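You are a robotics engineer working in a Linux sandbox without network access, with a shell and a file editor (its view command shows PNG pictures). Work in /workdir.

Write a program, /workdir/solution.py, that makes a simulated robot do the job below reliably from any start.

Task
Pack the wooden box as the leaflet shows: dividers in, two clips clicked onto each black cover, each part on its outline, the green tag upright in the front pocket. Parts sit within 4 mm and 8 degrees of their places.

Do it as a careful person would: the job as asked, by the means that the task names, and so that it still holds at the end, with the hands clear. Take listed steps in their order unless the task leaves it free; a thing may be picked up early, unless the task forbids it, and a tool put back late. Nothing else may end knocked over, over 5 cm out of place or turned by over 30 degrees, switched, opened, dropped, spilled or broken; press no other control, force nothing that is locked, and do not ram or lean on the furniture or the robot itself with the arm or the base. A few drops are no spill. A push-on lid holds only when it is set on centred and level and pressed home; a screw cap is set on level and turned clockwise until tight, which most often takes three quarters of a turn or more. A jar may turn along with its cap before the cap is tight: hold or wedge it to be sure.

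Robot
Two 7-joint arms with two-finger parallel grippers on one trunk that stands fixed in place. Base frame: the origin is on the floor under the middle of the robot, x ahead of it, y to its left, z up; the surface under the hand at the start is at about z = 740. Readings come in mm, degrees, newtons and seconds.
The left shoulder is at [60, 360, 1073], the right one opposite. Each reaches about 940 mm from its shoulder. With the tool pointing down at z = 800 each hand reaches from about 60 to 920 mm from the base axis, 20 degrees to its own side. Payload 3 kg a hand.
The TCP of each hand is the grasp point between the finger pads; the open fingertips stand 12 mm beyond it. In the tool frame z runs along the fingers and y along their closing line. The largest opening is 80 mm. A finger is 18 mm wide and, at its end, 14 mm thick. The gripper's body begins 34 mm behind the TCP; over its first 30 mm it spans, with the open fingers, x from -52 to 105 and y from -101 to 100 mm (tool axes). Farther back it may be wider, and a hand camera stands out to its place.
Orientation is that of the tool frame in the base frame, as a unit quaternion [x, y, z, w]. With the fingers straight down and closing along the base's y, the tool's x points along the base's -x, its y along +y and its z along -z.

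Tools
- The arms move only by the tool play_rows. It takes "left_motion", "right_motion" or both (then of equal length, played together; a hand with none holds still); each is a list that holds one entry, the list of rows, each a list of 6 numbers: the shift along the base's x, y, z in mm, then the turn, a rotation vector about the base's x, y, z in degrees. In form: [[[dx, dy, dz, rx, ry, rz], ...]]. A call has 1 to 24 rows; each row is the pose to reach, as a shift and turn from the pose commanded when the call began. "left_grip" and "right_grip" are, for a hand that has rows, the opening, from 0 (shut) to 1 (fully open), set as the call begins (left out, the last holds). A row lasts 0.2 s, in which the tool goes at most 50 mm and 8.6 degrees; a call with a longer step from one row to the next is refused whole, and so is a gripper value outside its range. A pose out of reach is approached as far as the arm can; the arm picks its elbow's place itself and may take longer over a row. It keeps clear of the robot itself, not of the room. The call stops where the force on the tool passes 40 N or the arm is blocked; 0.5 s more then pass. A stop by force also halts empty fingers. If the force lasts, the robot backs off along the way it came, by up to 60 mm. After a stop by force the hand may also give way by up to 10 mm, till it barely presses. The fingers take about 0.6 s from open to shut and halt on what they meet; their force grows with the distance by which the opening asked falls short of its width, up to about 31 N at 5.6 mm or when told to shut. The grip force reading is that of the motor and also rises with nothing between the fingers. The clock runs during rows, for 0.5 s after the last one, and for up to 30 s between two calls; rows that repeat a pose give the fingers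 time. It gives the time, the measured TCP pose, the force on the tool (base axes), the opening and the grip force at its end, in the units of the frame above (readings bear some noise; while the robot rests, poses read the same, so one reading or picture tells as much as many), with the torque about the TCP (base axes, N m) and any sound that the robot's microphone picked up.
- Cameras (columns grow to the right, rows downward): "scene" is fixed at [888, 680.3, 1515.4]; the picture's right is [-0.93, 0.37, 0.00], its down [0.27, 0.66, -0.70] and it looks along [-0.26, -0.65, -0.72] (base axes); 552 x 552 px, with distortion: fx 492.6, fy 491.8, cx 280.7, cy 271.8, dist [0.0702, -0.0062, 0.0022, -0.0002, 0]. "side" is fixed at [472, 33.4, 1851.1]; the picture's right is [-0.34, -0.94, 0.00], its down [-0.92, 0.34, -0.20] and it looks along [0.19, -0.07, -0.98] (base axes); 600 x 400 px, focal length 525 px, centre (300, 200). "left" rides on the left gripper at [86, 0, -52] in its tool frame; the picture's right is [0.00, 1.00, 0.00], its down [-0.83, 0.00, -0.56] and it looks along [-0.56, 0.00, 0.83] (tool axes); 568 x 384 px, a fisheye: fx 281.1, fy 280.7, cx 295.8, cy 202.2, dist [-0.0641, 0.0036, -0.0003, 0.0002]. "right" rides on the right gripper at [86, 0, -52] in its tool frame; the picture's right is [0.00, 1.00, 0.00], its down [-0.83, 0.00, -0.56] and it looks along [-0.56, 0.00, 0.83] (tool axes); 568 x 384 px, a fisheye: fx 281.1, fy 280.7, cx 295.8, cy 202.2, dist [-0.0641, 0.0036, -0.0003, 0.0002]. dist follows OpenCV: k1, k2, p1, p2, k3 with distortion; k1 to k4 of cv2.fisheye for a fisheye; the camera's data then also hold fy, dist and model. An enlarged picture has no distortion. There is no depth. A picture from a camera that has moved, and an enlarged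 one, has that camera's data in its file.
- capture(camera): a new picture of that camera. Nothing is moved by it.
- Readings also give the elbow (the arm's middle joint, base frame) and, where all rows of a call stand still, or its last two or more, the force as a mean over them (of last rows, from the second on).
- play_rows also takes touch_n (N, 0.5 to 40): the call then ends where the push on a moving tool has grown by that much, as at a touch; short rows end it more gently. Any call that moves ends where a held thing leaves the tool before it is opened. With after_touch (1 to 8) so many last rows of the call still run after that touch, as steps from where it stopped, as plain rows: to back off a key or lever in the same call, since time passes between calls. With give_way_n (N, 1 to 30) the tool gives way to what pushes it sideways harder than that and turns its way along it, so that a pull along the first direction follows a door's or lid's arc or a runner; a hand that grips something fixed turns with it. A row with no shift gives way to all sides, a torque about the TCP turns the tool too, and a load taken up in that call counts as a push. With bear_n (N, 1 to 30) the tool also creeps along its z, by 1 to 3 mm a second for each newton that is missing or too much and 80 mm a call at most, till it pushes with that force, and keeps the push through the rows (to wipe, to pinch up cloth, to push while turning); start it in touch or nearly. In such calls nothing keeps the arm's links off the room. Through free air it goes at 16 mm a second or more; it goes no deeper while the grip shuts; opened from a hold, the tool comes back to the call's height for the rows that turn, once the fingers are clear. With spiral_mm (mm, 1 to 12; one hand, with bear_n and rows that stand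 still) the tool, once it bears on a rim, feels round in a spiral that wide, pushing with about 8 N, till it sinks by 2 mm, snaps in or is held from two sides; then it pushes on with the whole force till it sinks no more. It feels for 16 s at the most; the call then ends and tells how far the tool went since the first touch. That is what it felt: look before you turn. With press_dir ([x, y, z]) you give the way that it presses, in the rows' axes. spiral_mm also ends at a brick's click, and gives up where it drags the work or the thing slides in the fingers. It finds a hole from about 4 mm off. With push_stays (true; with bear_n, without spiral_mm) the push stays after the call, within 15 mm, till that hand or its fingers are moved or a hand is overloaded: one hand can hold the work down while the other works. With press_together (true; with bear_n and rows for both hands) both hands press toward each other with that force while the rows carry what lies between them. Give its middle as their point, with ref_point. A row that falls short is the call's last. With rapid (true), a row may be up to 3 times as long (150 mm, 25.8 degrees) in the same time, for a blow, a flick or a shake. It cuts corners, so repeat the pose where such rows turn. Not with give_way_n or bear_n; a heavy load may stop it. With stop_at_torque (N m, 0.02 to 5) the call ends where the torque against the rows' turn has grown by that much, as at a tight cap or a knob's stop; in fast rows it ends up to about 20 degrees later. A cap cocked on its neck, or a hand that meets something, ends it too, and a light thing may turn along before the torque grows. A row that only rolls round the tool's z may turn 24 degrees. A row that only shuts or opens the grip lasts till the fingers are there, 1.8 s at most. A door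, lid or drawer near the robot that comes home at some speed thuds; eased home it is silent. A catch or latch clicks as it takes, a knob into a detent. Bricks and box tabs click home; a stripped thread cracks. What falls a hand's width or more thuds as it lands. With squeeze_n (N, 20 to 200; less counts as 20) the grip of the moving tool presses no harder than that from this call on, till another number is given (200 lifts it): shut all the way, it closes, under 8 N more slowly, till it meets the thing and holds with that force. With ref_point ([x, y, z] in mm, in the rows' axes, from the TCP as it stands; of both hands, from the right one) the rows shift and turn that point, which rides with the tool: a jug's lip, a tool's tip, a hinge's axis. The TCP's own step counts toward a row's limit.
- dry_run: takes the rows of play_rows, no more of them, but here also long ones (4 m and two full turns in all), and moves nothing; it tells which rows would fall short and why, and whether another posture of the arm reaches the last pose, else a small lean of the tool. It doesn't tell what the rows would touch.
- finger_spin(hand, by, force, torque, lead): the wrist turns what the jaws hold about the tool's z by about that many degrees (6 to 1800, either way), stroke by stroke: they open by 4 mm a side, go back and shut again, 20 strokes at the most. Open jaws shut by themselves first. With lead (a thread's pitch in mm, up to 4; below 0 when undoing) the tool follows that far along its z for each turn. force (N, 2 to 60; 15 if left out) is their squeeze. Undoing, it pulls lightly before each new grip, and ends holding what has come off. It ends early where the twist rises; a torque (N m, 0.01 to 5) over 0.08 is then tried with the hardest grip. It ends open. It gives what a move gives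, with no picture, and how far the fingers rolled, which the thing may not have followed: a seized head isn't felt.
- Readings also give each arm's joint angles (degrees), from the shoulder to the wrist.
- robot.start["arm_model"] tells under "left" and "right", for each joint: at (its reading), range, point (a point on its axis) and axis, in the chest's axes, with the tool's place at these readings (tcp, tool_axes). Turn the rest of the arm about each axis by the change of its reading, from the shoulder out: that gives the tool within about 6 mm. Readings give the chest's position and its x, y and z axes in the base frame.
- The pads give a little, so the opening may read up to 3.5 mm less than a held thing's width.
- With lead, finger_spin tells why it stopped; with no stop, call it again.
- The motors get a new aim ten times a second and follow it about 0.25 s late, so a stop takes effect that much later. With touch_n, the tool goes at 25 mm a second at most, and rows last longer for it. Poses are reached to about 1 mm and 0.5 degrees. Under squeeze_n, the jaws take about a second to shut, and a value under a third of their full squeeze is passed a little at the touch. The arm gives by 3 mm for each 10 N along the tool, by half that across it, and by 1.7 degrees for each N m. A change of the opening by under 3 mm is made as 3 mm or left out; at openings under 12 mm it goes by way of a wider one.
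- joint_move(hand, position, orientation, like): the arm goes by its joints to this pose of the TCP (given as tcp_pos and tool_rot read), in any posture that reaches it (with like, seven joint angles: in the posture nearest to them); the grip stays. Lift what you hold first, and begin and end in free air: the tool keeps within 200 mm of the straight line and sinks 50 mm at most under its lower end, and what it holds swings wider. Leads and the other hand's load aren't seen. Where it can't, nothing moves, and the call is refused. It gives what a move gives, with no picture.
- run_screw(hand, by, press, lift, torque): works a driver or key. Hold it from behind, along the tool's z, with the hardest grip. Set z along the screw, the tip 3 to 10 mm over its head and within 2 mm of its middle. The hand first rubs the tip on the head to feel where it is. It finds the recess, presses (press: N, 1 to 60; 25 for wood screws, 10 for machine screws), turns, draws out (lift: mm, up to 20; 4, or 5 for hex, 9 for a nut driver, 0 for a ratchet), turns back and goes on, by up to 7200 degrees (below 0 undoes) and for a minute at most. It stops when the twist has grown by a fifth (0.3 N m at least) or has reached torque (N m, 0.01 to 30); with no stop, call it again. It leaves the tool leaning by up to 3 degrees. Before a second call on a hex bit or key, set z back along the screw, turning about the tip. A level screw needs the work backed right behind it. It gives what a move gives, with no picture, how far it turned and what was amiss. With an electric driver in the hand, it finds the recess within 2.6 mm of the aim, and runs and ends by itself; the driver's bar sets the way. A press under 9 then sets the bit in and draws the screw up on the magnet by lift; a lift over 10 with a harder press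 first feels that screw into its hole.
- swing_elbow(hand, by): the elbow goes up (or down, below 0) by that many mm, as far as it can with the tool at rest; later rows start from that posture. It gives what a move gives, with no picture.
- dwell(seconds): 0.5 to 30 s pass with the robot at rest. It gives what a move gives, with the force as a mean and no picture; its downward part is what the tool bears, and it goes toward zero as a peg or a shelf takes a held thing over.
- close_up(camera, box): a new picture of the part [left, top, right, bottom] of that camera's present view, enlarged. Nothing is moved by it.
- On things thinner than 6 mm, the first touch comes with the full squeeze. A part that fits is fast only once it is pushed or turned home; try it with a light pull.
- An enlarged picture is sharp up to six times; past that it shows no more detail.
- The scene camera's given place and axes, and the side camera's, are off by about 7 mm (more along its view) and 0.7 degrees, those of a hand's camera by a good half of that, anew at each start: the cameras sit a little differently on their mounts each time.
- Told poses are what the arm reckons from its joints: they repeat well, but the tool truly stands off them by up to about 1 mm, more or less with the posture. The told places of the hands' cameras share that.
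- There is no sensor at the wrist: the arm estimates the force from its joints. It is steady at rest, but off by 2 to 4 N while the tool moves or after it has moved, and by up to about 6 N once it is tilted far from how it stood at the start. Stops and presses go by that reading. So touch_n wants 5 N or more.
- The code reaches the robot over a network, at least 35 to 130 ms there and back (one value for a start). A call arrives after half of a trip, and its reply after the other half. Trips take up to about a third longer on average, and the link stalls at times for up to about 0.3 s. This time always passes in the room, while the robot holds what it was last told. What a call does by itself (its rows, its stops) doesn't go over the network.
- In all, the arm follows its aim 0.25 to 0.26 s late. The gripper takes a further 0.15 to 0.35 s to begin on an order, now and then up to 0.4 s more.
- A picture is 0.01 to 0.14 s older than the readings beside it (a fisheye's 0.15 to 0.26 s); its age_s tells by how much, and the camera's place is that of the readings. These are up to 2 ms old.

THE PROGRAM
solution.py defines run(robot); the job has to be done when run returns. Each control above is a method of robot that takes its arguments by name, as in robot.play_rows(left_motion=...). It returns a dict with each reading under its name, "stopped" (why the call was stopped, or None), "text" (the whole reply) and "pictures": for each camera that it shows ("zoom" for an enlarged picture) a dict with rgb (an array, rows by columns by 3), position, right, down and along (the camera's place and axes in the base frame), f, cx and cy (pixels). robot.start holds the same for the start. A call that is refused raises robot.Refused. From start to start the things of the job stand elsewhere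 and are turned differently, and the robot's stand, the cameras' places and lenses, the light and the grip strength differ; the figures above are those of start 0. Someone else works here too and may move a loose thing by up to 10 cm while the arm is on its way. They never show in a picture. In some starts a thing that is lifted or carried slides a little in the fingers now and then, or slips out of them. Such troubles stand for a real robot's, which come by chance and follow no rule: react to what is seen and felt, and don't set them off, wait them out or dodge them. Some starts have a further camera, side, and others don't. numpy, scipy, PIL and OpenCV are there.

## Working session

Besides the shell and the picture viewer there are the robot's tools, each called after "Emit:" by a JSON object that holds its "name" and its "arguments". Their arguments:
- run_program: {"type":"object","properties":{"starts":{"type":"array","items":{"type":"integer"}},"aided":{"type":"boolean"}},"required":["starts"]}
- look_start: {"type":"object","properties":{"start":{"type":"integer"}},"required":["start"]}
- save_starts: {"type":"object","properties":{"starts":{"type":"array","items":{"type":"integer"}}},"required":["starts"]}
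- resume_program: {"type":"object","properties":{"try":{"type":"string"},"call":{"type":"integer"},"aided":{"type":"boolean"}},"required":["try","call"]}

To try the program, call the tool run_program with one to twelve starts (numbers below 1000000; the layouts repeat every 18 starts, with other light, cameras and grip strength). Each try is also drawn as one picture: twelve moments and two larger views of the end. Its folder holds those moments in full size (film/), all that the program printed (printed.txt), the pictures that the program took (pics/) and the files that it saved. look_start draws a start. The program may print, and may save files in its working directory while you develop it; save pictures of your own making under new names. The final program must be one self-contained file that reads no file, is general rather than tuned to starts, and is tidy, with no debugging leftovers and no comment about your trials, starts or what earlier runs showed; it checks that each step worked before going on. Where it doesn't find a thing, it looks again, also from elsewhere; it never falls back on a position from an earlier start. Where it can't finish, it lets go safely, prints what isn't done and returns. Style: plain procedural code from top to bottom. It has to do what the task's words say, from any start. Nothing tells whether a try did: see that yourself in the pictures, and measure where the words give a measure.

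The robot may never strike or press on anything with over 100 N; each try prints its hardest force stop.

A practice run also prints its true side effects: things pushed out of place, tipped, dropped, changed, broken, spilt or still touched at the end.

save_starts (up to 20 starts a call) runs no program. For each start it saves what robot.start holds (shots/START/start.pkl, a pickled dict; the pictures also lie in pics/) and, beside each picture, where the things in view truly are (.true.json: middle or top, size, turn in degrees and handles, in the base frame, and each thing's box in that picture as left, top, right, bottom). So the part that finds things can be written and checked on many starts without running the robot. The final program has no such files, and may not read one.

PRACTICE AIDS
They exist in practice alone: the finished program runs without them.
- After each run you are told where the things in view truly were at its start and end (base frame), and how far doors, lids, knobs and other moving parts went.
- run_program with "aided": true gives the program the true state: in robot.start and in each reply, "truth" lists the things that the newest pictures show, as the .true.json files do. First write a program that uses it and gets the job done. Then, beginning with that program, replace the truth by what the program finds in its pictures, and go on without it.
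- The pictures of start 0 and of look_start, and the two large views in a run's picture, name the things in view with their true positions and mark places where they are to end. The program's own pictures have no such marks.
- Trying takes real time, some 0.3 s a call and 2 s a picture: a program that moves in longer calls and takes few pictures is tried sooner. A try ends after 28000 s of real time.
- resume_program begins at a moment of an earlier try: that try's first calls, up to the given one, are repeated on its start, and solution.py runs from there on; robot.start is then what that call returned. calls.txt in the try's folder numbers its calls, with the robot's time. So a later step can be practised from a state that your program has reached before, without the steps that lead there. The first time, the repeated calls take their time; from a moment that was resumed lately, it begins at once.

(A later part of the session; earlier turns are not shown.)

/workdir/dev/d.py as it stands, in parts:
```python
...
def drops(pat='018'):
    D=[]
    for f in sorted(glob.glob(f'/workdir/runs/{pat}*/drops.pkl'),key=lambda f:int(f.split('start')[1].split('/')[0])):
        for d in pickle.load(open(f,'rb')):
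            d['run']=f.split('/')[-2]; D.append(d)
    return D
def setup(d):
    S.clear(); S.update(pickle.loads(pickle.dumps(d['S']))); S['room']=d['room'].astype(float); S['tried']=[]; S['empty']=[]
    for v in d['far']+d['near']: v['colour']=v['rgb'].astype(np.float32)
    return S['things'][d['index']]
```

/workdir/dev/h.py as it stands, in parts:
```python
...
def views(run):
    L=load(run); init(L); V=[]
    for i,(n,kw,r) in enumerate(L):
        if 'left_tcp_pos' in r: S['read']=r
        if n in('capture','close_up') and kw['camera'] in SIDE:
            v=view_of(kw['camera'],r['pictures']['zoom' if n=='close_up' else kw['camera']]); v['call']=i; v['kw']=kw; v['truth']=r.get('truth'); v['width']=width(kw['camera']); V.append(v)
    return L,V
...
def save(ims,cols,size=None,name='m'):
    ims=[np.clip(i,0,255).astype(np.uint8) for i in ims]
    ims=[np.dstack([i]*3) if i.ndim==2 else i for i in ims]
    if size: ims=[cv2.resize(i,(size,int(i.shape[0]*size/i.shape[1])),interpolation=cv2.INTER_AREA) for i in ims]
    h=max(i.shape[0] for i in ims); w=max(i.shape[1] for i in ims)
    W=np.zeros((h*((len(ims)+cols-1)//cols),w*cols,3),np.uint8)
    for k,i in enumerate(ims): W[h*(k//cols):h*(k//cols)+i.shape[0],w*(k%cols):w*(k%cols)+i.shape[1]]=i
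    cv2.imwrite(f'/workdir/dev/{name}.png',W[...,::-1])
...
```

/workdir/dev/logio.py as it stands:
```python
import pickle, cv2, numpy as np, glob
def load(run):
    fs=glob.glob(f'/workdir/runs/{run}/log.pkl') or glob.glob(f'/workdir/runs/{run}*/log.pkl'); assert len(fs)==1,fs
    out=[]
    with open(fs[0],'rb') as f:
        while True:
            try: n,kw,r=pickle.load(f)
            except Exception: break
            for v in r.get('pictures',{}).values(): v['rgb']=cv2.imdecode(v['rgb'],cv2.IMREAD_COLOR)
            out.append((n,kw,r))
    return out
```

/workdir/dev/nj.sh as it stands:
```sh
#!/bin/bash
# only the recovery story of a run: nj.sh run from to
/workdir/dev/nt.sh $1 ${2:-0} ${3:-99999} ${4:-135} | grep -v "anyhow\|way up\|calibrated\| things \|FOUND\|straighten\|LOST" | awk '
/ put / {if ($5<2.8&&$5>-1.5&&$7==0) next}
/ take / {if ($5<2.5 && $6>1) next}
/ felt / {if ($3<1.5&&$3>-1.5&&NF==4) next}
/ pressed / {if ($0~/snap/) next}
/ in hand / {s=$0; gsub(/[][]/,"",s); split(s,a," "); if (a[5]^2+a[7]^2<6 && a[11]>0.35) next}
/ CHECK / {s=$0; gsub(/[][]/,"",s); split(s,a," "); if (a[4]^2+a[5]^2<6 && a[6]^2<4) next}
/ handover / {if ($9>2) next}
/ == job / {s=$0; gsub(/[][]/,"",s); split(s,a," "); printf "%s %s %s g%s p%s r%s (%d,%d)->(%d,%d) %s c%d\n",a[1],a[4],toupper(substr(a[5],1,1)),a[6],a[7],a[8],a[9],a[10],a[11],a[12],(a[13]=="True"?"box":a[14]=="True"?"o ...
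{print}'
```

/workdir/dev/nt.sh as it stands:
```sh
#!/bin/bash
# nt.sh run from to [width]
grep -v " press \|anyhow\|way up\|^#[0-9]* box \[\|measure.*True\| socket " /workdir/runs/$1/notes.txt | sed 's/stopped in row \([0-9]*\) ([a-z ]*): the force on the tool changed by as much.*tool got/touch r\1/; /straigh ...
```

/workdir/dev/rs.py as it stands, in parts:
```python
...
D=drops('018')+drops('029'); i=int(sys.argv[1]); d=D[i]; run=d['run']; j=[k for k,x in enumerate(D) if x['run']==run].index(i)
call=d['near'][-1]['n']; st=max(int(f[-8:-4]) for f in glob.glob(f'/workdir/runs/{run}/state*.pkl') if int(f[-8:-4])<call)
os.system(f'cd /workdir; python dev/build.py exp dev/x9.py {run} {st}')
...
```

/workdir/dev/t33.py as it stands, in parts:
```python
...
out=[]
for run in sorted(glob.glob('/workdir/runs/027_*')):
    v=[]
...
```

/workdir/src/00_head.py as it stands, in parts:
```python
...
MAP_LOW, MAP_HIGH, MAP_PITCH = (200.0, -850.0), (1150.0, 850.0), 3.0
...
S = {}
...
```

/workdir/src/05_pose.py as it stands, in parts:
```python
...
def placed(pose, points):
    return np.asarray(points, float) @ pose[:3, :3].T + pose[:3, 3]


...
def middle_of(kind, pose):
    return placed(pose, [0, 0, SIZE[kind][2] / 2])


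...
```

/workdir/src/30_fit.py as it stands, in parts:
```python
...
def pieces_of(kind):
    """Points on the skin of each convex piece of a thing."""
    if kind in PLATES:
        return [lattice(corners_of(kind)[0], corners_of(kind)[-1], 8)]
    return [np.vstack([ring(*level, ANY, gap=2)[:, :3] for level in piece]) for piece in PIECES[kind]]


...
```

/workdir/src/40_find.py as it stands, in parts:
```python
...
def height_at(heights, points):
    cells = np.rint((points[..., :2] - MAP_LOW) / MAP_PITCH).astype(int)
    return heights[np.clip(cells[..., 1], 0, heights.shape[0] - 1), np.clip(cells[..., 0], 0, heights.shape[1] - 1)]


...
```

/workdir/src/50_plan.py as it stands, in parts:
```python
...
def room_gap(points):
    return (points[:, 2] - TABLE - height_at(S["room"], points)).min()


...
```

Emit:
{"name": "run_program", "arguments": {"starts": [12,13,14,15,16,17], "aided": true}}

```text
start 12: the program ran to its end; ended at 1161 s after 501 calls; force stops 0; side effects: none; picture: runs/033_start12/film.png
truly, at the start (base frame, mm): wooden set box middle [642.0, 7.0, 769.0], turned -87.0 degrees; long divider middle [695.0, 230.0, 769.0], turned 0.0 degrees; short divider middle [695.0, 320.0, 769.0], turned 0.0 degrees; short divider middle [695.0, 275.0, 769.0], turned 0.0 degrees; black trim cover middle [521.0, -244.0, 747.0], turned -63.0 degrees; grey pull cup middle [826.0, -275.0, 755.0], turned 13.0 degrees; silver switch bezel middle [878.0, -406.0, 748.0], turned -121.0 degrees; black trim cover middle [665.0, -227.0, 747.0], turned -126.0 degrees; grey pull cup middle [725.0, -328.0, 755.0], turned 100.0 degrees; silver switch bezel middle [580.0, -458.0, 748.0], turned -60.0 degrees; green lot tag middle [785.0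, 405.0, 778.0], turned -90.0 degrees; white cover clip middle [422.0, 311.0, 752.0], turned -70.0 degrees; white cover clip middle [480.0, 347.0, 752.0], turned -83.0 degrees; white cover clip middle [687.0, 417.0, 752.0], turned -108.0 degrees; white cover clip middle [600.0, 388.0, 752.0], turned -95.0 degrees
truly, at the end (base frame, mm): wooden set box middle [642.0, 7.0, 769.0], turned -87.0 degrees; long divider middle [647.0, 7.0, 773.0], turned -87.0 degrees; short divider middle [645.0, 56.0, 773.0], turned 3.0 degrees; short divider middle [650.0, -41.0, 773.0], turned 3.0 degrees; black trim cover middle [588.0, 100.0, 757.0], turned 93.0 degrees; grey pull cup middle [703.0, 9.0, 765.0], turned -88.0 degrees; silver switch bezel middle [707.0, -85.0, 758.0], turned -87.0 degrees; black trim cover middle [697.0, 106.0, 757.0], turned -88.0 degrees; grey pull cup middle [592.0, 5.0, 765.0], turned 92.0 degrees; silver switch bezel middle [598.0, -91.0, 758.0], turned -87.0 degrees; green lot tag middle [785.0, 405.0, 778.0], turned -90.0 degrees; white cover clip middle [422.0, 311.0, 752.0], turned -70.0 degrees; white cover clip middle [480.0, 347.0, 752.0], turned -83.0 degrees; white cover clip middle [687.0, 417.0, 752.0], turned -108.0 degrees; white cover clip middle [600.0, 388.0, 752.0], turned -95.0 degrees; blue stock tote middle [670.0, -600.0, 777.0], turned -90.0 degrees
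The box is packed.

start 13: the program ran to its end; ended at 1018 s after 456 calls; force stops 0; side effects: none; picture: runs/033_start13/film.png
truly, at the start (base frame, mm): wooden set box middle [664.0, -85.0, 769.0], turned -97.0 degrees; long divider middle [695.0, 130.0, 769.0], turned 0.0 degrees; short divider middle [695.0, 220.0, 769.0], turned 0.0 degrees; short divider middle [695.0, 175.0, 769.0], turned 0.0 degrees; black trim cover middle [573.0, -320.0, 747.0], turned -99.0 degrees; grey pull cup middle [677.0, -441.0, 755.0], turned -97.0 degrees; silver switch bezel middle [438.0, -456.0, 748.0], turned -101.0 degrees; black trim cover middle [709.0, -331.0, 747.0], turned -101.0 degrees; grey pull cup middle [818.0, -401.0, 755.0], turned 89.0 degrees; silver switch bezel middle [808.0, -509.0, 748.0], turned 65.0 degrees; green lot tag middle [785.0, 305.0, 778.0], turned -90.0 degrees; white cover clip middle [546.0, 178.0, 752.0], turned -50.0 degrees; white cover clip middle [659.0, 345.0, 752.0], turned 6.0 degrees; white cover clip middle [578.0, 334.0, 752.0], turned -96.0 degrees; white cover clip middle [643.0, 287.0, 752.0], turned -71.0 degrees; blue stock tote middle [670.0, -700.0, 777.0], turned -90.0 degrees
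truly, at the end (base frame, mm): wooden set box middle [664.0, -86.0, 769.0], turned -97.0 degrees; long divider middle [669.0, -87.0, 773.0], turned -97.0 degrees; short divider middle [675.0, -39.0, 773.0], turned -7.0 degrees; short divider middle [664.0, -135.0, 773.0], turned -7.0 degrees; black trim cover middle [627.0, 16.0, 757.0], turned 83.0 degrees; grey pull cup middle [615.0, -81.0, 765.0], turned -97.0 degrees; silver switch bezel middle [603.0, -175.0, 758.0], turned -97.0 degrees; black trim cover middle [736.0, 4.0, 757.0], turned -96.0 degrees; grey pull cup middle [725.0, -93.0, 765.0], turned 83.0 degrees; silver switch bezel middle [713.0, -188.0, 758.0], turned 83.0 degrees; green lot tag middle [785.0, 305.0, 778.0], turned -90.0 degrees; white cover clip middle [546.0, 178.0, 752.0], turned -50.0 degrees; white cover clip middle [659.0, 345.0, 752.0], turned 6.0 degrees; white cover clip middle [578.0, 334.0, 752.0], turned -96.0 degrees; white cover clip middle [643.0, 287.0, 752.0], turned -71.0 degrees; blue stock tote middle [670.0, 500.0, 777.0], turned -90.0 degrees
The box is packed.

start 14: the program ran to its end; ended at 2126 s after 800 calls; force stops 1, the hardest at 40 N; side effects: none; picture: runs/033_start14/film.png
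truly, at the start (base frame, mm): wooden set box middle [678.0, 86.0, 769.0], turned -94.0 degrees; long divider middle [695.0, 330.0, 769.0], turned 0.0 degrees; short divider middle [695.0, 420.0, 769.0], turned 0.0 degrees; short divider middle [695.0, 375.0, 769.0], turned 0.0 degrees; black trim cover middle [529.0, -155.0, 747.0], turned -99.0 degrees; grey pull cup middle [473.0, 93.0, 755.0], turned 21.0 degrees; silver switch bezel middle [567.0, -257.0, 748.0], turned -60.0 degrees; black trim cover middle [742.0, -141.0, 747.0], turned -94.0 degrees; grey pull cup middle [897.0, -232.0, 755.0], turned -54.0 degrees; silver switch bezel middle [735.0, -225.0, 748.0], turned -119.0 degrees; green lot tag middle [785.0, 505.0, 778.0], turned -90.0 degrees; white cover clip middle [525.0, 448.0, 752.0], turned -118.0 degrees; white cover clip middle [531.0, 408.0, 752.0], turned -99.0 degrees; white cover clip middle [690.0, 521.0, 752.0], turned -91.0 degrees; white cover clip middle [734.0, 515.0, 752.0], turned -73.0 degrees; blue stock tote middle [670.0, 700.0, 777.0], turned -90.0 degrees
truly, at the end (base frame, mm): wooden set box middle [678.0, 89.0, 769.0], turned -95.0 degrees; long divider middle [683.0, 89.0, 773.0], turned -94.0 degrees; short divider middle [679.0, 41.0, 773.0], turned -5.0 degrees; short divider middle [687.0, 137.0, 773.0], turned -5.0 degrees; black trim cover middle [636.0, 189.0, 757.0], turned -94.0 degrees; grey pull cup middle [628.0, 94.0, 765.0], turned 85.0 degrees; silver switch bezel middle [623.0, 3.0, 758.0], turned 85.0 degrees; black trim cover middle [744.0, 181.0, 757.0], turned 85.0 degrees; grey pull cup middle [737.0, 86.0, 765.0], turned -94.0 degrees; silver switch bezel middle [732.0, -10.0, 758.0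], turned 86.0 degrees; green lot tag middle [785.0, 505.0, 778.0], turned -90.0 degrees; white cover clip middle [525.0, 448.0, 752.0], turned -118.0 degrees; white cover clip middle [531.0, 408.0, 752.0], turned -99.0 degrees; white cover clip middle [690.0, 521.0, 752.0], turned -91.0 degrees; white cover clip middle [734.0, 515.0, 752.0], turned -73.0 degrees; blue stock tote middle [670.0, -500.0, 777.0], turned -90.0 degrees
Stopped: call cap
The box is packed.

start 15: the program ran to its end; ended at 1012 s after 455 calls; force stops 0; side effects: none; picture: runs/033_start15/film.png
truly, at the start (base frame, mm): wooden set box middle [653.0, -61.0, 769.0], turned 6.0 degrees; long divider middle [695.0, 130.0, 769.0], turned 0.0 degrees; short divider middle [695.0, 220.0, 769.0], turned 0.0 degrees; short divider middle [695.0, 175.0, 769.0], turned 0.0 degrees; black trim cover middle [593.0, -312.0, 747.0], turned -88.0 degrees; grey pull cup middle [475.0, -333.0, 755.0], turned -70.0 degrees; silver switch bezel middle [612.0, -469.0, 748.0], turned 177.0 degrees; black trim cover middle [800.0, -284.0, 747.0], turned -101.0 degrees; grey pull cup middle [868.0, -385.0, 755.0], turned 126.0 degrees; silver switch bezel middle [720.0, -475.0, 748.0], turned -94.0 degrees; green lot tag middle [785.0, 305.0, 778.0], turned -90.0 degrees; white cover clip middle [535.0, 237.0, 752.0], turned -126.0 degrees; white cover clip middle [690.0, 331.0, 752.0], turned -80.0 degrees; white cover clip middle [608.0, 324.0, 752.0], turned -67.0 degrees; white cover clip middle [699.0, 291.0, 752.0], turned -86.0 degrees; blue stock tote middle [670.0, 500.0, 777.0], turned -90.0 degrees
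truly, at the end (base frame, mm): wooden set box middle [652.0, -62.0, 769.0], turned 6.0 degrees; long divider middle [652.0, -57.0, 773.0], turned -174.0 degrees; short divider middle [604.0, -63.0, 773.0], turned -84.0 degrees; short divider middle [700.0, -53.0, 773.0], turned -84.0 degrees; black trim cover middle [562.0, -123.0, 757.0], turned 6.0 degrees; grey pull cup middle [657.0, -112.0, 765.0], turned 6.0 degrees; silver switch bezel middle [753.0, -102.0, 758.0], turned -174.0 degrees; black trim cover middle [551.0, -13.0, 757.0], turned 6.0 degrees; grey pull cup middle [647.0, -3.0, 765.0], turned -175.0 degrees; silver switch bezel middle [742.0, 8.0, 758.0], turned -175.0 degrees; green lot tag middle [785.0, 305.0, 778.0], turned -90.0 degrees; white cover clip middle [535.0, 237.0, 752.0], turned -126.0 degrees; white cover clip middle [690.0, 331.0, 752.0], turned -80.0 degrees; white cover clip middle [608.0, 324.0, 752.0], turned -67.0 degrees; white cover clip middle [699.0, 291.0, 752.0], turned -86.0 degrees; blue stock tote middle [670.0, 500.0, 777.0], turned -90.0 degrees
The box is packed.

start 16: the program ran to its end; ended at 1210 s after 531 calls; force stops 0; side effects: none; picture: runs/033_start16/film.png
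truly, at the start (base frame, mm): wooden set box middle [669.0, -213.0, 769.0], turned -97.0 degrees; long divider middle [695.0, 30.0, 769.0], turned 0.0 degrees; short divider middle [695.0, 120.0, 769.0], turned 0.0 degrees; short divider middle [695.0, 75.0, 769.0], turned 0.0 degrees; black trim cover middle [607.0, -442.0, 747.0], turned -72.0 degrees; grey pull cup middle [821.0, -495.0, 755.0], turned 91.0 degrees; silver switch bezel middle [438.0, -434.0, 748.0], turned 41.0 degrees; black trim cover middle [736.0, -431.0, 747.0], turned -91.0 degrees; grey pull cup middle [581.0, -609.0, 755.0], turned -54.0 degrees; silver switch bezel middle [798.0, -606.0, 748.0], turned -137.0 degrees; green lot tag middle [785.0, 205.0, 778.0], turned -90.0 degrees; white cover clip middle [421.0, 166.0, 752.0], turned -1.0 degrees; white cover clip middle [562.0, 148.0, 752.0], turned 95.0 degrees; white cover clip middle [639.0, 240.0, 752.0], turned -95.0 degrees; white cover clip middle [725.0, 182.0, 752.0], turned -11.0 degrees
truly, at the end (base frame, mm): wooden set box middle [669.0, -213.0, 769.0], turned -97.0 degrees; long divider middle [674.0, -214.0, 773.0], turned 83.0 degrees; short divider middle [669.0, -262.0, 773.0], turned -7.0 degrees; short divider middle [680.0, -165.0, 773.0], turned -7.0 degrees; black trim cover middle [631.0, -111.0, 757.0], turned -97.0 degrees; grey pull cup middle [729.0, -220.0, 765.0], turned -97.0 degrees; silver switch bezel middle [717.0, -316.0, 758.0], turned 82.0 degrees; black trim cover middle [740.0, -124.0, 757.0], turned -97.0 degrees; grey pull cup middle [619.0, -207.0, 765.0], turned -97.0 degrees; silver switch bezel middle [608.0, -302.0, 758.0], turned -97.0 degrees; green lot tag middle [785.0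, 205.0, 778.0], turned -90.0 degrees; white cover clip middle [421.0, 166.0, 752.0], turned -1.0 degrees; white cover clip middle [562.0, 148.0, 752.0], turned 95.0 degrees; white cover clip middle [639.0, 240.0, 752.0], turned -95.0 degrees; white cover clip middle [725.0, 182.0, 752.0], turned -11.0 degrees; blue stock tote middle [670.0, 400.0, 777.0], turned -90.0 degrees
The box is packed.

start 17: the program ran to its end; ended at 1274 s after 520 calls; force stops 0; side effects: none; picture: runs/033_start17/film.png
truly, at the start (base frame, mm): wooden set box middle [585.0, -242.0, 769.0], turned -2.0 degrees; long divider middle [695.0, 30.0, 769.0], turned 0.0 degrees; short divider middle [695.0, 120.0, 769.0], turned 0.0 degrees; short divider middle [695.0, 75.0, 769.0], turned 0.0 degrees; black trim cover middle [604.0, -418.0, 747.0], turned -95.0 degrees; grey pull cup middle [473.0, -517.0, 755.0], turned 54.0 degrees; silver switch bezel middle [520.0, -653.0, 748.0], turned -9.0 degrees; black trim cover middle [759.0, -439.0, 747.0], turned -97.0 degrees; grey pull cup middle [647.0, -506.0, 755.0], turned -91.0 degrees; silver switch bezel middle [731.0, -623.0, 748.0], turned -15.0 degrees; green lot tag middle [785.0, 205.0, 778.0], turned -90.0 degrees; white cover clip middle [508.0, 131.0, 752.0], turned -78.0 degrees; white cover clip middle [536.0, 191.0, 752.0], turned 156.0 degrees; white cover clip middle [584.0, 195.0, 752.0], turned -80.0 degrees; white cover clip middle [687.0, 207.0, 752.0], turned -60.0 degrees; blue stock tote middle [670.0, -800.0, 777.0], turned -90.0 degrees
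truly, at the end (base frame, mm): wooden set box middle [585.0, -238.0, 769.0], turned -1.0 degrees; long divider middle [586.0, -233.0, 773.0], turned -1.0 degrees; short divider middle [634.0, -234.0, 773.0], turned 89.0 degrees; short divider middle [537.0, -232.0, 773.0], turned 89.0 degrees; black trim cover middle [491.0, -175.0, 757.0], turned -1.0 degrees; grey pull cup middle [585.0, -289.0, 765.0], turned 178.0 degrees; silver switch bezel middle [680.0, -289.0, 758.0], turned -2.0 degrees; black trim cover middle [488.0, -287.0, 757.0], turned 179.0 degrees; grey pull cup middle [587.0, -180.0, 765.0], turned -1.0 degrees; silver switch bezel middle [682.0, -180.0, 758.0], turned -1.0 degrees; green lot tag middle [785.0, 205.0, 778.0], turned -90.0 degrees; white cover clip middle [508.0, 131.0, 752.0], turned -78.0 degrees; white cover clip middle [536.0, 191.0, 752.0], turned 156.0 degrees; white cover clip middle [584.0, 195.0, 752.0], turned -80.0 degrees; white cover clip middle [687.0, 207.0, 752.0], turned -60.0 degrees; blue stock tote middle [670.0, 400.0, 777.0], turned -90.0 degrees
The box is packed.
```

```bash
cd /workdir; for s in 14; do echo == $s; dev/nj.sh 033_start$s 150 | cut -c1-140; done; for s in 12 13 15 16 17; do echo == $s; grep "truth\|drag\|stop " runs/033_start$s/notes.txt | grep -v "as much as was asked" | cut -c1-140; done
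```

```text
== 14
#180   truth True cover [624.0 87.0 757.0] err [0.4 0.3 0.5] tilt 0 0.00 box [3.0 -57.9 7.5]
#180 cover L g0 p0 r0 (624,87)->(634,185) box c13
#193 in hand cover [-0.1 -0.3 -0.0 0.1 0.0 -0.1] 0.33 0.55 1.84
#208 cover R g0 p0 r9 (741,-140)->(560,-154) aside c67
#229 cover L g0 p0 r0 (560,-154)->(744,177) box c13
#242 INJECT cover 8 17
#261   truth True cover [602.0 -118.0 747.0] err [-0.4 -0.2 0.5] tilt 0 0.00 box [209.7 -65.1 -2.5]
#261 cover L g0 p0 r9 (601,-118)->(743,177) box c29
#289 cup L g0 p0 r0 (472,91)->(627,90) box c22
#314 cup R g0 p16 r-5 (896,-232)->(737,82) box c56
#342 bezel R g0 p0 r0 (565,-257)->(620,-5) box c8
#352 INJECT bezel 9 14
#372   truth True bezel [595.0 -129.0 748.0] err [-0.0 -0.7 0.5] tilt 0 0.00 box [222.4 -71.8 -1.5]
#372 bezel R g0 p0 r0 (734,-225)->(621,-4) box c9
#380 take bezel right 10.10 22.10 1.10
#398   truth True bezel [775.0 -263.0 748.0] err [-0.1 0.5 0.5] tilt 0 0.00 box [341.9 117.2 -1.5]
#398 bezel R g0 p0 r0 (774,-262)->(621,-4) box c9
#407 INJECT bezel 11 15
#457   truth False bezel [674.0 -107.0 758.0] err [-52.9 102.8 63.7] tilt 153 0.26 box [95.0 -55.2 71.7]
#484 things
#528   truth True bezel [674.0 -107.0 758.0] err [227.1 47.0 1.0] tilt 153 113.18 box [130.7 229.0 9.0]
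#528 bezel R g0 p0 r0 (593,-130)->(620,-4) box c10
#540 INJECT bezel 6 10
#558   truth True bezel [601.0 -134.0 748.0] err [-0.8 0.7 0.5] tilt 180 0.00 box [225.1 -66.5 -1.5]
#558 bezel R g0 p0 r0 (600,-133)->(621,-5) box c9
#583 == drag bezel right [186.2 -30.0 -0.0] [887.3 -94.4 796.4] [-37.8 -75.0 -0.0]
#590 felt -1.57 41.48 1.90
#591 stop right stopped in row 23 (right hand): the force on the tool passed its limit at 40 N (the readings are from after the stop); 
#645   truth False bezel [677.0 -97.0 762.0] err [220.9 9.6 -22.8] tilt 90 113.18 box [158.5 227.2 -10.8]
#672 things
#719   truth True bezel [677.0 -97.0 762.0] err [-1.4 -2.4 0.9] tilt 90 83.05 box [186.3 6.8 12.9]
#719 == drag bezel right [85.8 -0.0 0.0] [674.4 -104.3 797.9] [-7.5 -29.0 0.0]
#726 felt -1.56 45.86 -0.30
#744   truth True bezel [674.0 -102.0 748.0] err [0.4 0.1 0.7] tilt 180 0.57 box [188.5 5.4 -1.3]
#744 bezel R g0 p8 r0 (674,-101)->(730,-13) box c26
#753 INJECT bezel 3 10
#771   truth True bezel [657.0 -126.0 748.0] err [-0.9 0.6 0.5] tilt 180 0.00 box [215.2 -9.0 -1.5]
#771 bezel R g0 p0 r9 (656,-125)->(729,-11) box c27
== 12
#154   truth True cover [557.0 -51.0 805.0] err [0.5 -0.4 -1.0] tilt 2 0.00 box [54.0 -91.9 54.0]
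#228   truth True cover [687.0 6.0 781.0] err [-0.8 0.6 -0.4] tilt 28 28.10 box [1.8 39.1 30.6]
#287   truth True cup [596.0 -86.0 765.0] err [0.6 0.2 0.0] tilt 0 0.00 box [90.2 -54.6 15.0]
#340   truth True cup [724.0 -39.0 812.0] err [-0.2 -0.2 0.2] tilt 1 0.00 box [49.6 74.4 62.2]
#393   truth True bezel [561.0 -222.0 748.0] err [0.7 -0.4 1.9] tilt 180 2.26 box [225.1 -95.5 -0.1]
#447   truth True bezel [724.0 -201.0 748.0] err [0.3 -0.3 0.5] tilt 0 0.00 box [211.3 67.6 -1.5]
== 13
#153   truth True cover [588.0 -222.0 805.0] err [-0.2 0.2 0.4] tilt 0 0.00 box [143.2 -64.2 55.4]
#212   truth True cover [708.0 -333.0 747.0] err [-0.4 -0.1 0.5] tilt 0 0.00 box [239.9 68.2 -2.5]
#266   truth True cup [613.0 -187.0 787.0] err [0.2 0.1 -1.1] tilt 33 32.49 box [105.8 -43.0 35.9]
#351   truth True bezel [627.0 -282.0 748.0] err [-0.4 -0.8 0.5] tilt 0 0.00 box [199.0 -17.9 -1.5]
#363 stop right stopped in row 10 (right hand): the held thing left the tool; the commanded pose is now the measured one [508.1 -335.1 831.9
#380   truth True bezel [485.0 -377.0 748.0] err [-1.2 0.4 0.5] tilt 0 0.00 box [309.8 -149.2 -1.5]
== 15
#155   truth True cover [571.0 -183.0 805.0] err [0.1 0.0 0.5] tilt 0 0.00 box [-92.9 -116.2 55.5]
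#218   truth True cover [622.0 -88.0 803.0] err [-0.7 0.2 0.6] tilt 0 0.72 box [-33.0 -26.6 53.6]
#272   truth True cup [611.0 -173.0 813.0] err [-0.4 -0.5 -0.2] tilt 0 0.00 box [-52.7 -111.1 62.8]
#308 stop right stopped in row 11 (right hand): the held thing left the tool; the commanded pose is now the measured one [776.0 -229.9 845.3
#325   truth True cup [806.0 -276.0 755.0] err [-0.7 -0.4 0.0] tilt 0 0.00 box [130.5 -233.4 5.0]
#403   truth True bezel [729.0 -225.0 748.0] err [-0.3 1.2 0.5] tilt 0 0.00 box [60.2 -172.9 -1.5]
== 16
#154   truth True cover [625.0 -190.0 757.0] err [0.4 0.4 0.5] tilt 0 0.00 box [-17.8 -51.5 7.5]
#205   truth True cover [735.0 -430.0 747.0] err [0.8 0.3 0.5] tilt 0 0.00 box [207.0 88.8 -2.5]
#233   truth True cover [735.0 -430.0 747.0] err [0.4 0.4 0.5] tilt 0 0.00 box [205.8 88.7 -2.5]
#303   truth True cup [909.0 -517.0 755.0] err [0.9 -0.1 0.0] tilt 0 0.00 box [272.0 272.6 5.0]
#352   truth True cup [822.0 -319.0 763.0] err [1.2 -0.0 0.8] tilt 55 56.43 box [84.6 161.2 13.8]
#424   truth True bezel [642.0 -357.0 806.0] err [0.9 0.2 -0.6] tilt 0 0.00 box [145.7 -12.5 55.4]
#481   truth True bezel [618.0 -357.0 806.0] err [0.6 0.6 -0.9] tilt 0 0.00 box [148.8 -37.0 55.1]
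== 17
#175   truth True cover [685.0 -421.0 755.0] err [-0.4 -0.5 -0.4] tilt 21 19.48 box [107.2 -180.0 4.6]
#228   truth True cover [604.0 -418.0 747.0] err [-0.6 0.1 0.5] tilt 0 0.00 box [25.8 -179.9 -2.5]
#255   truth True cover [604.0 -417.0 747.0] err [-0.5 -0.2 0.5] tilt 0 0.00 box [25.7 -179.5 -2.5]
#284   truth True cover [612.0 -395.0 747.0] err [-0.6 -0.1 0.5] tilt 0 0.00 box [32.4 -156.9 -2.5]
#366   truth True cup [644.0 -354.0 813.0] err [0.3 0.4 -0.0] tilt 0 0.00 box [63.7 -114.2 63.0]
#413   truth True bezel [505.0 -591.0 748.0] err [-0.5 0.1 0.5] tilt 0 0.00 box [-67.3 -364.1 -1.5]
#469   truth True bezel [712.0 -443.0 748.0] err [0.2 -0.9 0.5] tilt 0 0.00 box [131.7 -209.3 -1.5]
```

```bash
cd /workdir; awk -F'[# ]' '$2>=180 && $2<=262' runs/033_start16/notes.txt | grep -v "anyhow\|way up" | cut -c1-150; echo; awk -F'[# ]' '$2>=200 && $2<=300' runs/033_start17/notes.txt | grep -v "anyhow\|way up" | cut -c1-150; echo;  awk -F'[# ]' '$2>=407 && $2<=528' runs/033_start14/notes.txt | grep -v "anyhow\|way up" | cut -c1-150
```

```text
#180 measure cover [-0.4 1.2 0.4] 0.76 1.00 True
#180 CHECK cover [-1.1 -0.5 0.0] 0.37
#180 == job cover right 0 0 9 [736.4 -431.6] [741.2 -125.8] True False 28.95
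#183 measure cover [0.3 0.5 0.0] 0.67 1.00 True
#187 take cover right 0.19 7.00 2.40
#196 box [0.9 0.7 0.2] 0.69 0.69
#205 FOUND cover 0.76 [735.8 -429.7 747.5] 0.00
#205   truth True cover [735.0 -430.0 747.0] err [0.8 0.3 0.5] tilt 0 0.00 box [207.0 88.8 -2.5]
#205 == job cover right 0 0 9 [735.8 -429.7] [741.8 -124.9] True False 28.96
#209 measure cover [0.8 0.1 0.1] 0.65 1.00 True
#213 take cover right -0.31 13.30 4.40
#215 INJECT cover 3 15
#216 LOST cover [737.9 -380.0 812.6]
#224 box [-0.3 -1.0 -0.1] 0.71 0.77
#233 FOUND cover 0.70 [735.4 -429.6 747.5] 0.00
#233   truth True cover [735.0 -430.0 747.0] err [0.4 0.4 0.5] tilt 0 0.00 box [205.8 88.7 -2.5]
#233 == job cover right 0 0 9 [735.4 -429.6] [741.6 -126.0] True False 78.95
#237 measure cover [0.9 0.1 0.0] 0.68 1.00 True
#241 take cover right -0.01 13.30 3.20
#244 in hand cover [0.2 -0.3 0.1 6.2 -0.1 0.5] 0.51 0.72 1.12
#245 box [-0.5 1.1 -0.2] 0.61 0.36
#252 put cover right 0.83 3.00 0
#258 box [0.3 -0.3 0.0] 0.74 0.49
#259 measure cover [-0.5 2.0 0.6] 0.65 1.00 True
#259 CHECK cover [-1.9 -0.8 0.0] 0.56
#259 == job cup right 0 0 0 [579.7 -609.1] [619.8 -205.8] True False 20.10
#262 measure cup [2.3 -0.2 0.3] 0.87 1.00 True

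#202 box [0.6 0.1 -0.0] 0.79 0.81
#203 measure cover [-0.9 -0.5 0.3] 0.59 1.00 True
#203 CHECK cover [-0.9 -0.5 0.0] 0.30
#203 == job cover right 0 0 9 [603.8 -418.4] [491.1 -178.3] True False 26.68
#206 measure cover [0.6 -0.0 -0.0] 0.61 1.00 True
#210 take cover right -0.11 7.00 1.70
#219 box [-1.2 -0.6 0.0] 0.69 0.77
#228 FOUND cover 0.88 [603.4 -417.9 747.5] 0.00
#228   truth True cover [604.0 -418.0 747.0] err [-0.6 0.1 0.5] tilt 0 0.00 box [25.8 -179.9 -2.5]
#228 == job cover right 0 0 9 [603.4 -417.9] [489.9 -178.9] True False 26.67
#229 straighten right [-56.4, -6.2, 50.5, 128.0, 5.6, 56.2, -168.0]
#230 straightened right [-23.6, -8.1, 27.4, 129.8, 4.8, 67.5, 1.2] None
#233 measure cover [0.7 0.6 0.3] 0.61 1.00 True
#237 take cover right 0.09 6.60 -0.50
#246 box [0.1 0.2 -0.0] 0.66 0.78
#255 FOUND cover 0.84 [603.5 -417.2 747.5] 0.00
#255   truth True cover [604.0 -417.0 747.0] err [-0.5 -0.2 0.5] tilt 0 0.00 box [25.7 -179.5 -2.5]
#255 == job cover right 0 0 9 [603.5 -417.2] [490.1 -178.7] True False 76.67
#256 straighten right [-63.7, -7.6, 57.5, 128.1, 8.1, 56.1, -170.0]
#257 straightened right [-21.0, -7.7, 24.9, 129.6, 4.3, 67.5, 1.6] None
#260 measure cover [0.7 0.4 0.1] 0.60 1.00 True
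#264 take cover right -0.21 13.30 1.10
#266 INJECT cover 6 20
#267 LOST cover [567.2 -339.4 813.2]
#275 box [0.2 -0.2 0.0] 0.72 0.80
#284 FOUND cover 0.81 [611.4 -395.1 747.5] 0.00
#284   truth True cover [612.0 -395.0 747.0] err [-0.6 -0.1 0.5] tilt 0 0.00 box [32.4 -156.9 -2.5]
#284 == job cover right 0 0 9 [611.4 -395.1] [490.2 -179.0] True False 36.34
#285 straighten right [-78.2, -11.1, 73.5, 126.7, 12.7, 57.0, -173.4]
#286 straightened right [-24.5, -8.0, 28.3, 129.7, 4.9, 67.5, 0.9] None
#289 measure cover [0.9 0.3 0.2] 0.59 1.00 True
#293 take cover right -0.11 13.30 1.40
#296 in hand cover [0.0 -0.2 -0.1 7.3 -0.1 -0.0] 0.57 0.70 2.08
#297 box [0.5 0.7 -0.3] 0.80 0.40

#407 INJECT bezel 11 15
#408 LOST bezel [621.1 -4.3 813.2]
#416 box [0.4 -0.5 -0.1] 0.70 0.82
#457   truth False bezel [674.0 -107.0 758.0] err [-52.9 102.8 63.7] tilt 153 0.26 box [95.0 -55.2 71.7]
#484 box [-0.9 0.8 0.1] 0.69 0.75
#484 things [('tag', 784, 505, 89), ('bezel', 594, -131, 99), ('clip', 733, 515, 0), ('clip', 689, 521, 0), ('clip', 530, 408, 0), ('clip', 524, 448, 
#493 FOUND bezel 0.42 [901.1 -60.0 759.0] 113.18
#494 straighten right [2.8, 62.0, 49.8, 37.1, -43.0, 91.5, -154.0]
#495 straightened right [13.3, -7.3, -8.4, 129.8, -0.2, 67.2, 4.9] None
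#507 straighten left [63.4, 43.3, -60.2, 82.0, 37.9, 76.9, 42.2]
#508 straightened left [3.2, -7.3, 1.5, 130.0, 1.0, 67.0, 4.1] None
#528   truth True bezel [674.0 -107.0 758.0] err [227.1 47.0 1.0] tilt 153 113.18 box [130.7 229.0 9.0]
#528 == job bezel right 0 0 0 [593.7 -130.7] [620.4 -4.6] True False 10.44
```

```bash
cd /workdir/dev; awk -F'[# ]' '$2>=416 && $2<=457' ../runs/033_start14/notes.txt | grep "anyhow" | awk '{print}' | sort -t' ' -k1,1 -s | cut -c1-130 | awk '$1=="#416"' | head -32; ls ../runs/033_start14/state*; cat > t35.py <<'E'
from h import *
L,V=views('033_start14')
print([(v['call'],bool(v['kw'].get('box'))) for v in V if 408<v['call']<460])
ims=[255*(v['rgb']/255)**0.8 for v in V if 408<v['call']<417]
cl=[v for v in V if 417<v['call']<458]
ims+=[255*(v['rgb']/255)**0.8 for v in cl[::2]]
save(ims,4,440)
E
python t35.py
```

```text
#416 anyhow (0, 0) 0.36 [827.1 -44.2 812.5] 0.42 [831.0 -47.6 815.2] 0.00 9.21
#416 anyhow (0, 0) 0.35 [845.1 -50.2 804.5] 0.37 [842.4 -52.3 803.4] 5.31 19.39
#416 anyhow (0, 0) 0.35 [845.1 -18.2 812.5] 0.30 [838.9 -23.3 818.3] 31.27 14.48
#416 anyhow (0, 0) 0.35 [841.1 -34.2 812.5] 0.31 [841.9 -28.0 814.8] 37.03 14.68
#416 anyhow (0, 0) 0.34 [843.1 -52.2 812.5] 0.43 [851.0 -56.6 812.4] 42.85 30.44
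#416 anyhow (0, 0) 0.31 [727.1 71.8 804.5] 0.39 [726.8 69.6 787.5] 0.00 -1.67
#416 anyhow (0, 0) 0.31 [639.1 77.8 812.5] 0.35 [629.8 80.7 810.7] 18.83 6.21
#416 anyhow (0, 0) 0.31 [683.1 75.8 804.5] 0.34 [671.2 78.0 811.7] 19.57 0.64
#416 anyhow (0, 0) 0.31 [677.1 -104.2 756.5] 0.50 [675.4 -109.4 757.0] 27.51 -6.97
#416 anyhow (0, 0) 0.30 [849.1 -66.2 812.5] 0.20 [856.6 -70.4 816.6] 33.13 16.96
#416 anyhow (0, 90) 0.80 [849.1 -56.2 769.6] 0.51 [855.2 -60.8 753.8] 70.93 -10.94
#416 anyhow (0, 90) 0.75 [847.1 -54.2 769.6] 0.15 [848.2 -55.8 751.3] 134.52 -11.11
#416 anyhow (0, 90) 0.73 [849.1 -40.2 769.6] 0.44 [855.6 -46.7 755.6] 70.88 -11.79
#416 anyhow (0, 90) 0.72 [645.1 55.8 825.6] 0.10 [645.6 56.0 812.3] 54.05 -1.12
#416 anyhow (0, 90) 0.72 [645.1 55.8 825.6] 0.14 [646.8 56.1 809.0] 123.68 -1.38
#416 anyhow (0, 90) 0.71 [633.1 57.8 817.6] 0.21 [624.8 54.9 791.6] 104.20 -3.15
#416 anyhow (0, 90) 0.71 [657.1 55.8 817.6] 0.21 [655.0 56.2 804.5] 122.60 -1.90
#416 anyhow (0, 90) 0.69 [851.1 -40.2 769.6] 0.36 [855.4 -39.4 761.6] 90.00 0.00
#416 anyhow (0, 90) 0.69 [827.1 85.8 817.6] 0.50 [824.9 81.7 806.8] 65.50 2.46
#416 anyhow (0, 90) 0.69 [825.1 117.8 825.6] 0.45 [820.9 116.1 816.2] 63.17 2.10
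#416 anyhow (28, 0) 0.68 [737.1 81.8 769.7] 0.53 [732.6 82.6 771.1] 4.38 -5.94
#416 anyhow (28, 0) 0.65 [629.1 91.8 769.7] 0.48 [623.8 91.5 770.4] 6.09 -5.47
#416 anyhow (28, 0) 0.64 [627.1 87.8 777.7] 0.47 [624.2 90.7 772.1] 7.58 -5.02
#416 anyhow (28, 0) 0.61 [737.1 79.8 777.7] 0.45 [727.5 78.9 779.7] 28.00 -6.58
#416 anyhow (28, 0) 0.56 [625.1 81.8 793.7] 0.44 [628.9 86.5 779.7] 28.00 -11.86
#416 anyhow (28, 0) 0.54 [833.1 59.8 833.7] 0.44 [835.0 59.3 841.1] 19.59 24.24
#416 anyhow (28, 0) 0.53 [827.1 -56.2 817.7] 0.30 [820.1 -53.4 823.9] 8.54 12.54
#416 anyhow (28, 0) 0.53 [835.1 69.8 833.7] 0.41 [838.5 62.0 840.1] 28.20 22.93
#416 anyhow (28, 0) 0.53 [831.1 -36.2 817.7] 0.27 [825.2 -46.8 823.8] 14.21 13.45
#416 anyhow (28, 0) 0.52 [829.1 -40.2 817.7] 0.29 [821.3 -44.3 830.1] 19.41 15.07
../runs/033_start14/state0046.pkl
../runs/033_start14/state0069.pkl
../runs/033_start14/state0095.pkl
../runs/033_start14/state0121.pkl
../runs/033_start14/state0180.pkl
../runs/033_start14/state0208.pkl
../runs/033_start14/state0229.pkl
../runs/033_start14/state0261.pkl
../runs/033_start14/state0289.pkl
../runs/033_start14/state0314.pkl
../runs/033_start14/state0342.pkl
../runs/033_start14/state0372.pkl
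../runs/033_start14/state0398.pkl
../runs/033_start14/state0528.pkl
../runs/033_start14/state0558.pkl
../runs/033_start14/state0583.pkl
../runs/033_start14/state0719.pkl
../runs/033_start14/state0744.pkl
../runs/033_start14/state0771.pkl
../runs/033_start14/state0800.pkl
[(412, False), (414, False), (416, False), (419, True), (421, True), (423, True), (425, True), (429, True), (431, True), (433, True), (435, True), (441, True), (443, True), (445, True), (447, True), (451, True), (453, True), (455, True), (457, True)]
```

View /workdir/dev/m.png

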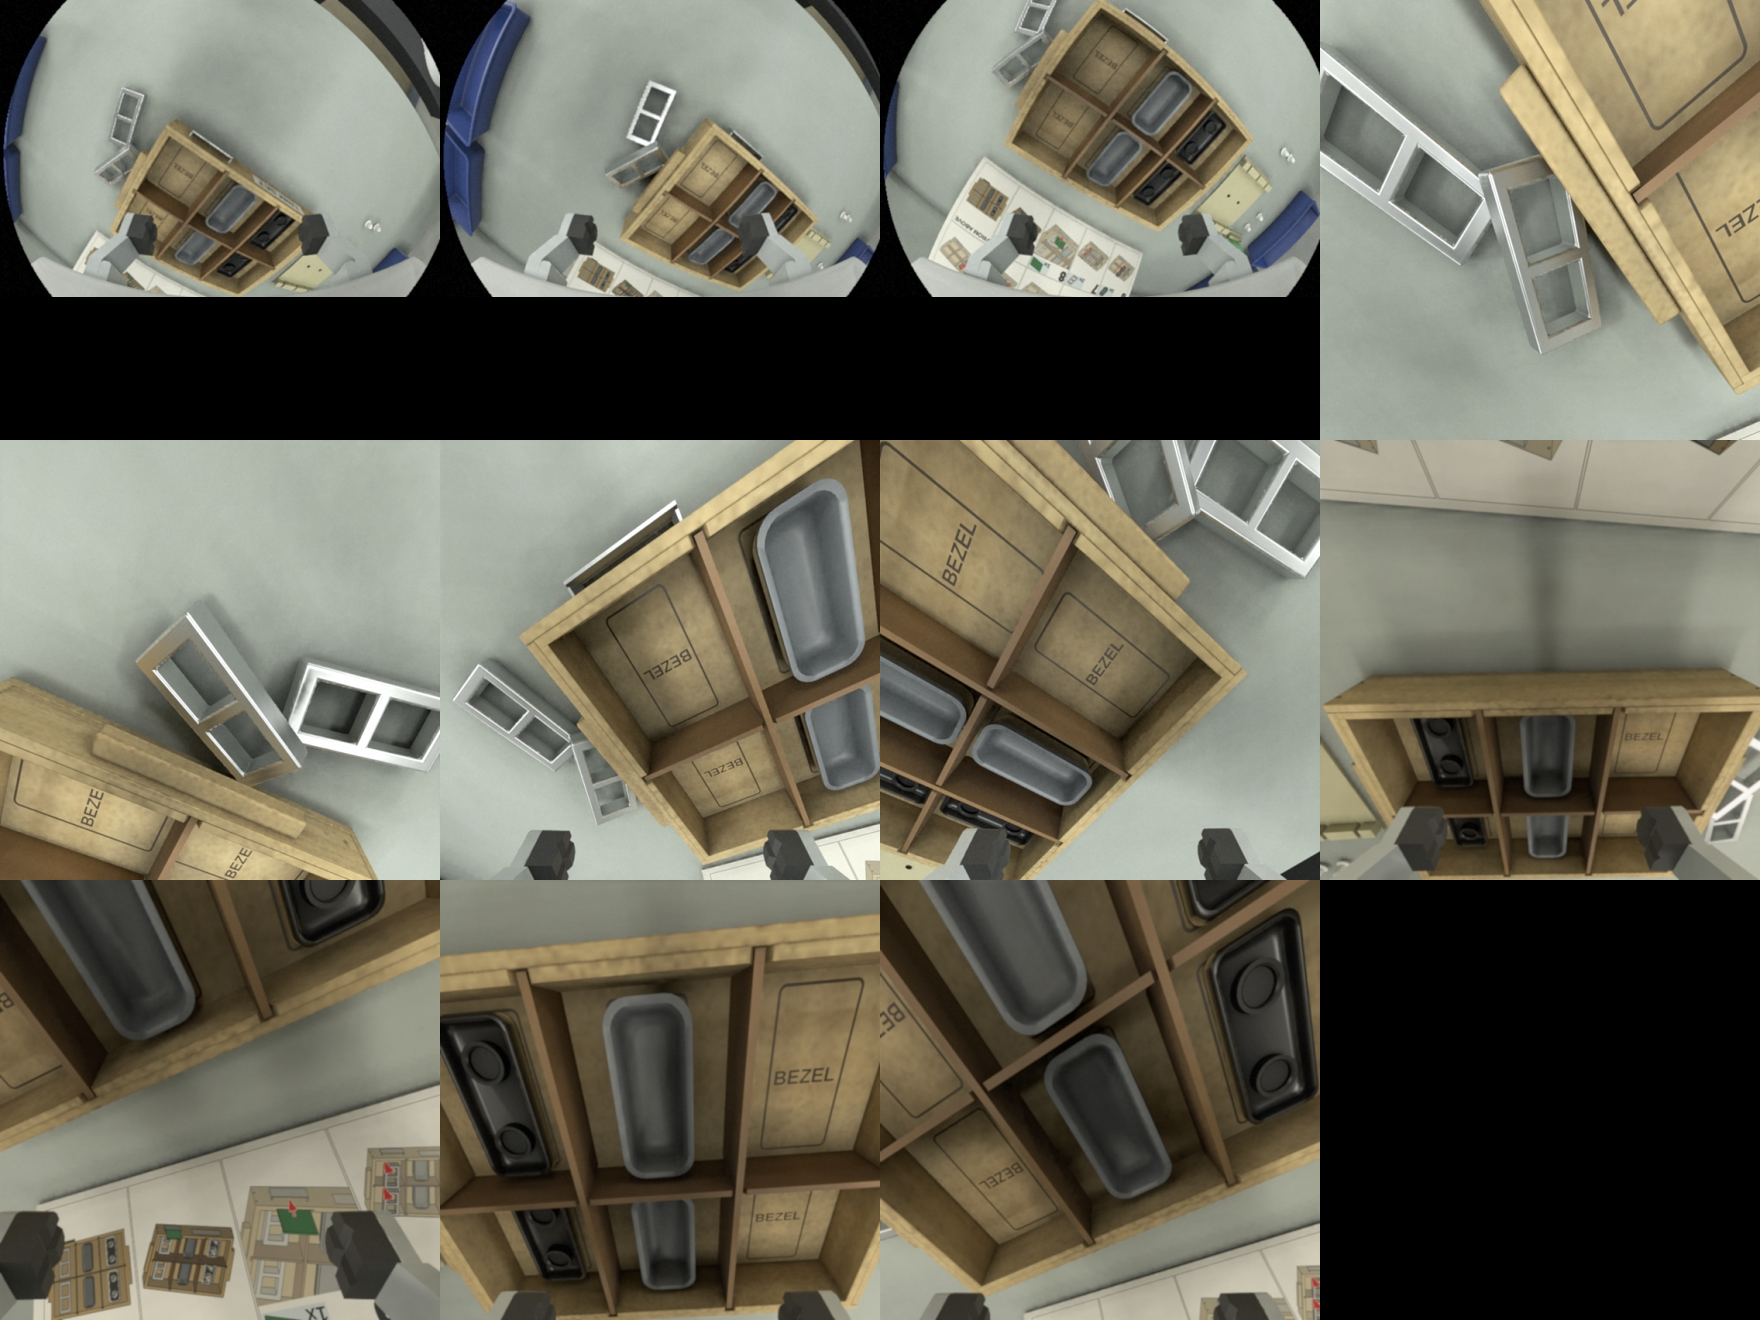

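```bash
cd /workdir/dev; grep "^#425 anyhow" ../runs/033_start14/notes.txt | cut -c1-130 | sort -k9,9 -r | head -8; grep "^#425 anyhow" ../runs/033_start14/notes.txt | awk '{print}' | head -3;  grep "^#493 anyhow" ../runs/033_start14/notes.txt | cut -c1-130 | sort -k9,9 -r | head -5; cat > t36.py <<'E'
from h import *
st=pickle.load(open('/workdir/runs/033_start14/state0528.pkl','rb')); S.update(st); S['room']=S['room'].astype(float)
for t in S['things']:
    if t['kind']=='bezel': print(middle_of('bezel',t['pose']),room_gap(placed(t['pose'],np.vstack(pieces_of('bezel')))))
print([ (x,height_at(S['room'],np.array([x,-60.]))) for x in range(820,930,10)])
D=__import__('d').drops('029'); 
for i in (39,40):
    d=D[i]; __import__('d').setup(d); c=np.array(d['t']['centre']); print(d['kind'],d['t']['tilt'],c,room_gap(c[None]))
E
python t36.py
```

```text
#425 anyhow (0, 0) 0.26 [675.4 -103.4 764.5] 0.50 [674.6 -107.2 757.8] 26.05 -6.86
#425 anyhow (0, 90) 0.25 [669.4 -115.4 761.6] 0.39 [670.3 -113.4 754.8] 90.98 -7.05
#425 anyhow (0, 90) 0.30 [667.4 -119.4 777.6] 0.38 [670.2 -113.4 754.8] 88.87 -7.04
#425 anyhow (0, 90) 0.25 [669.4 -117.4 761.6] 0.38 [670.2 -113.4 754.8] 88.91 -7.03
#425 anyhow (0, 0) 0.29 [673.4 -107.4 748.5] 0.38 [676.2 -105.9 748.5] 0.00 -6.93
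#425 anyhow (0, 0) 0.23 [691.4 -115.4 748.5] 0.37 [674.8 -105.2 748.5] 0.00 -6.65
#425 anyhow (0, 0) 0.22 [689.4 -111.4 764.5] 0.37 [674.8 -105.2 748.5] 0.00 -6.65
#425 anyhow (0, 0) 0.22 [663.4 -99.4 748.5] 0.33 [676.1 -103.0 758.5] 0.00 -6.87
#425 anyhow (0, 0) 0.29 [673.4 -107.4 748.5] 0.38 [676.2 -105.9 748.5] 0.00 -6.93
#425 anyhow (0, 0) 0.26 [675.4 -103.4 764.5] 0.50 [674.6 -107.2 757.8] 26.05 -6.86
#425 anyhow (0, 0) 0.23 [691.4 -115.4 748.5] 0.37 [674.8 -105.2 748.5] 0.00 -6.65
#493 anyhow (0, 90) 0.56 [891.3 -51.3 761.6] 0.42 [901.1 -60.0 759.0] 113.18 -4.30
#493 anyhow (0, 90) 0.54 [891.3 -53.3 761.6] 0.42 [901.1 -59.9 759.0] 66.83 -4.35
#493 anyhow (0, 90) 0.47 [887.3 -67.3 761.6] 0.41 [899.5 -69.4 758.9] 67.34 -4.36
#493 anyhow (0, 90) 0.44 [889.3 -51.3 761.6] 0.39 [903.0 -47.7 758.9] 66.80 -4.86
#493 anyhow (0, 0) 0.37 [903.3 -69.3 756.5] 0.39 [901.4 -72.5 741.8] 3.58 -8.13
[ 593.69 -130.66  748.5 ] 0.0
[901.1  -59.99 759.  ] -4.299234912254519
[(820, np.float64(0.0)), (830, np.float64(0.0)), (840, np.float64(0.0)), (850, np.float64(0.0)), (860, np.float64(0.0)), (870, np.float64(0.0)), (880, np.float64(0.0)), (890, np.float64(0.0)), (900, np.float64(0.0)), (910, np.float64(0.0)), (920, np.float64(0.0))]
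bezel 25 [ 516. -286.  757.] 17.0
bezel 32 [837. -59. 774.] 34.0
```

```bash
cd /workdir/dev; cat > t37.py <<'E'
from h import *
ims=[]
fs=['/workdir/runs/033_start14/state0398.pkl','/workdir/runs/033_start14/state0528.pkl','/workdir/runs/033_start14/state0719.pkl']
fs+=[sorted(glob.glob(r+'/state*.pkl'))[0] for r in sorted(glob.glob('/workdir/runs/027_*'))+sorted(glob.glob('/workdir/runs/033_*'))]
for f in fs:
    st=pickle.load(open(f,'rb')); im=np.dstack([np.clip(st['room'].astype(float)*1.5+60*(st['room']>0),0,255)]*3).astype(np.uint8)
    c=(placed(st['box'],[(-152,-119,0),(152,-119,0),(152,119,0),(-152,119,0)])[:,:2]-MAP_LOW)/MAP_PITCH
    cv2.polylines(im,[c.astype(np.int32)],True,(255,160,0)); cv2.putText(im,f.split('/')[-2],(2,14),0,0.5,(255,255,0)); ims.append(im)
save(ims,7,250)
E
python t37.py
```

```text
(no output)
```

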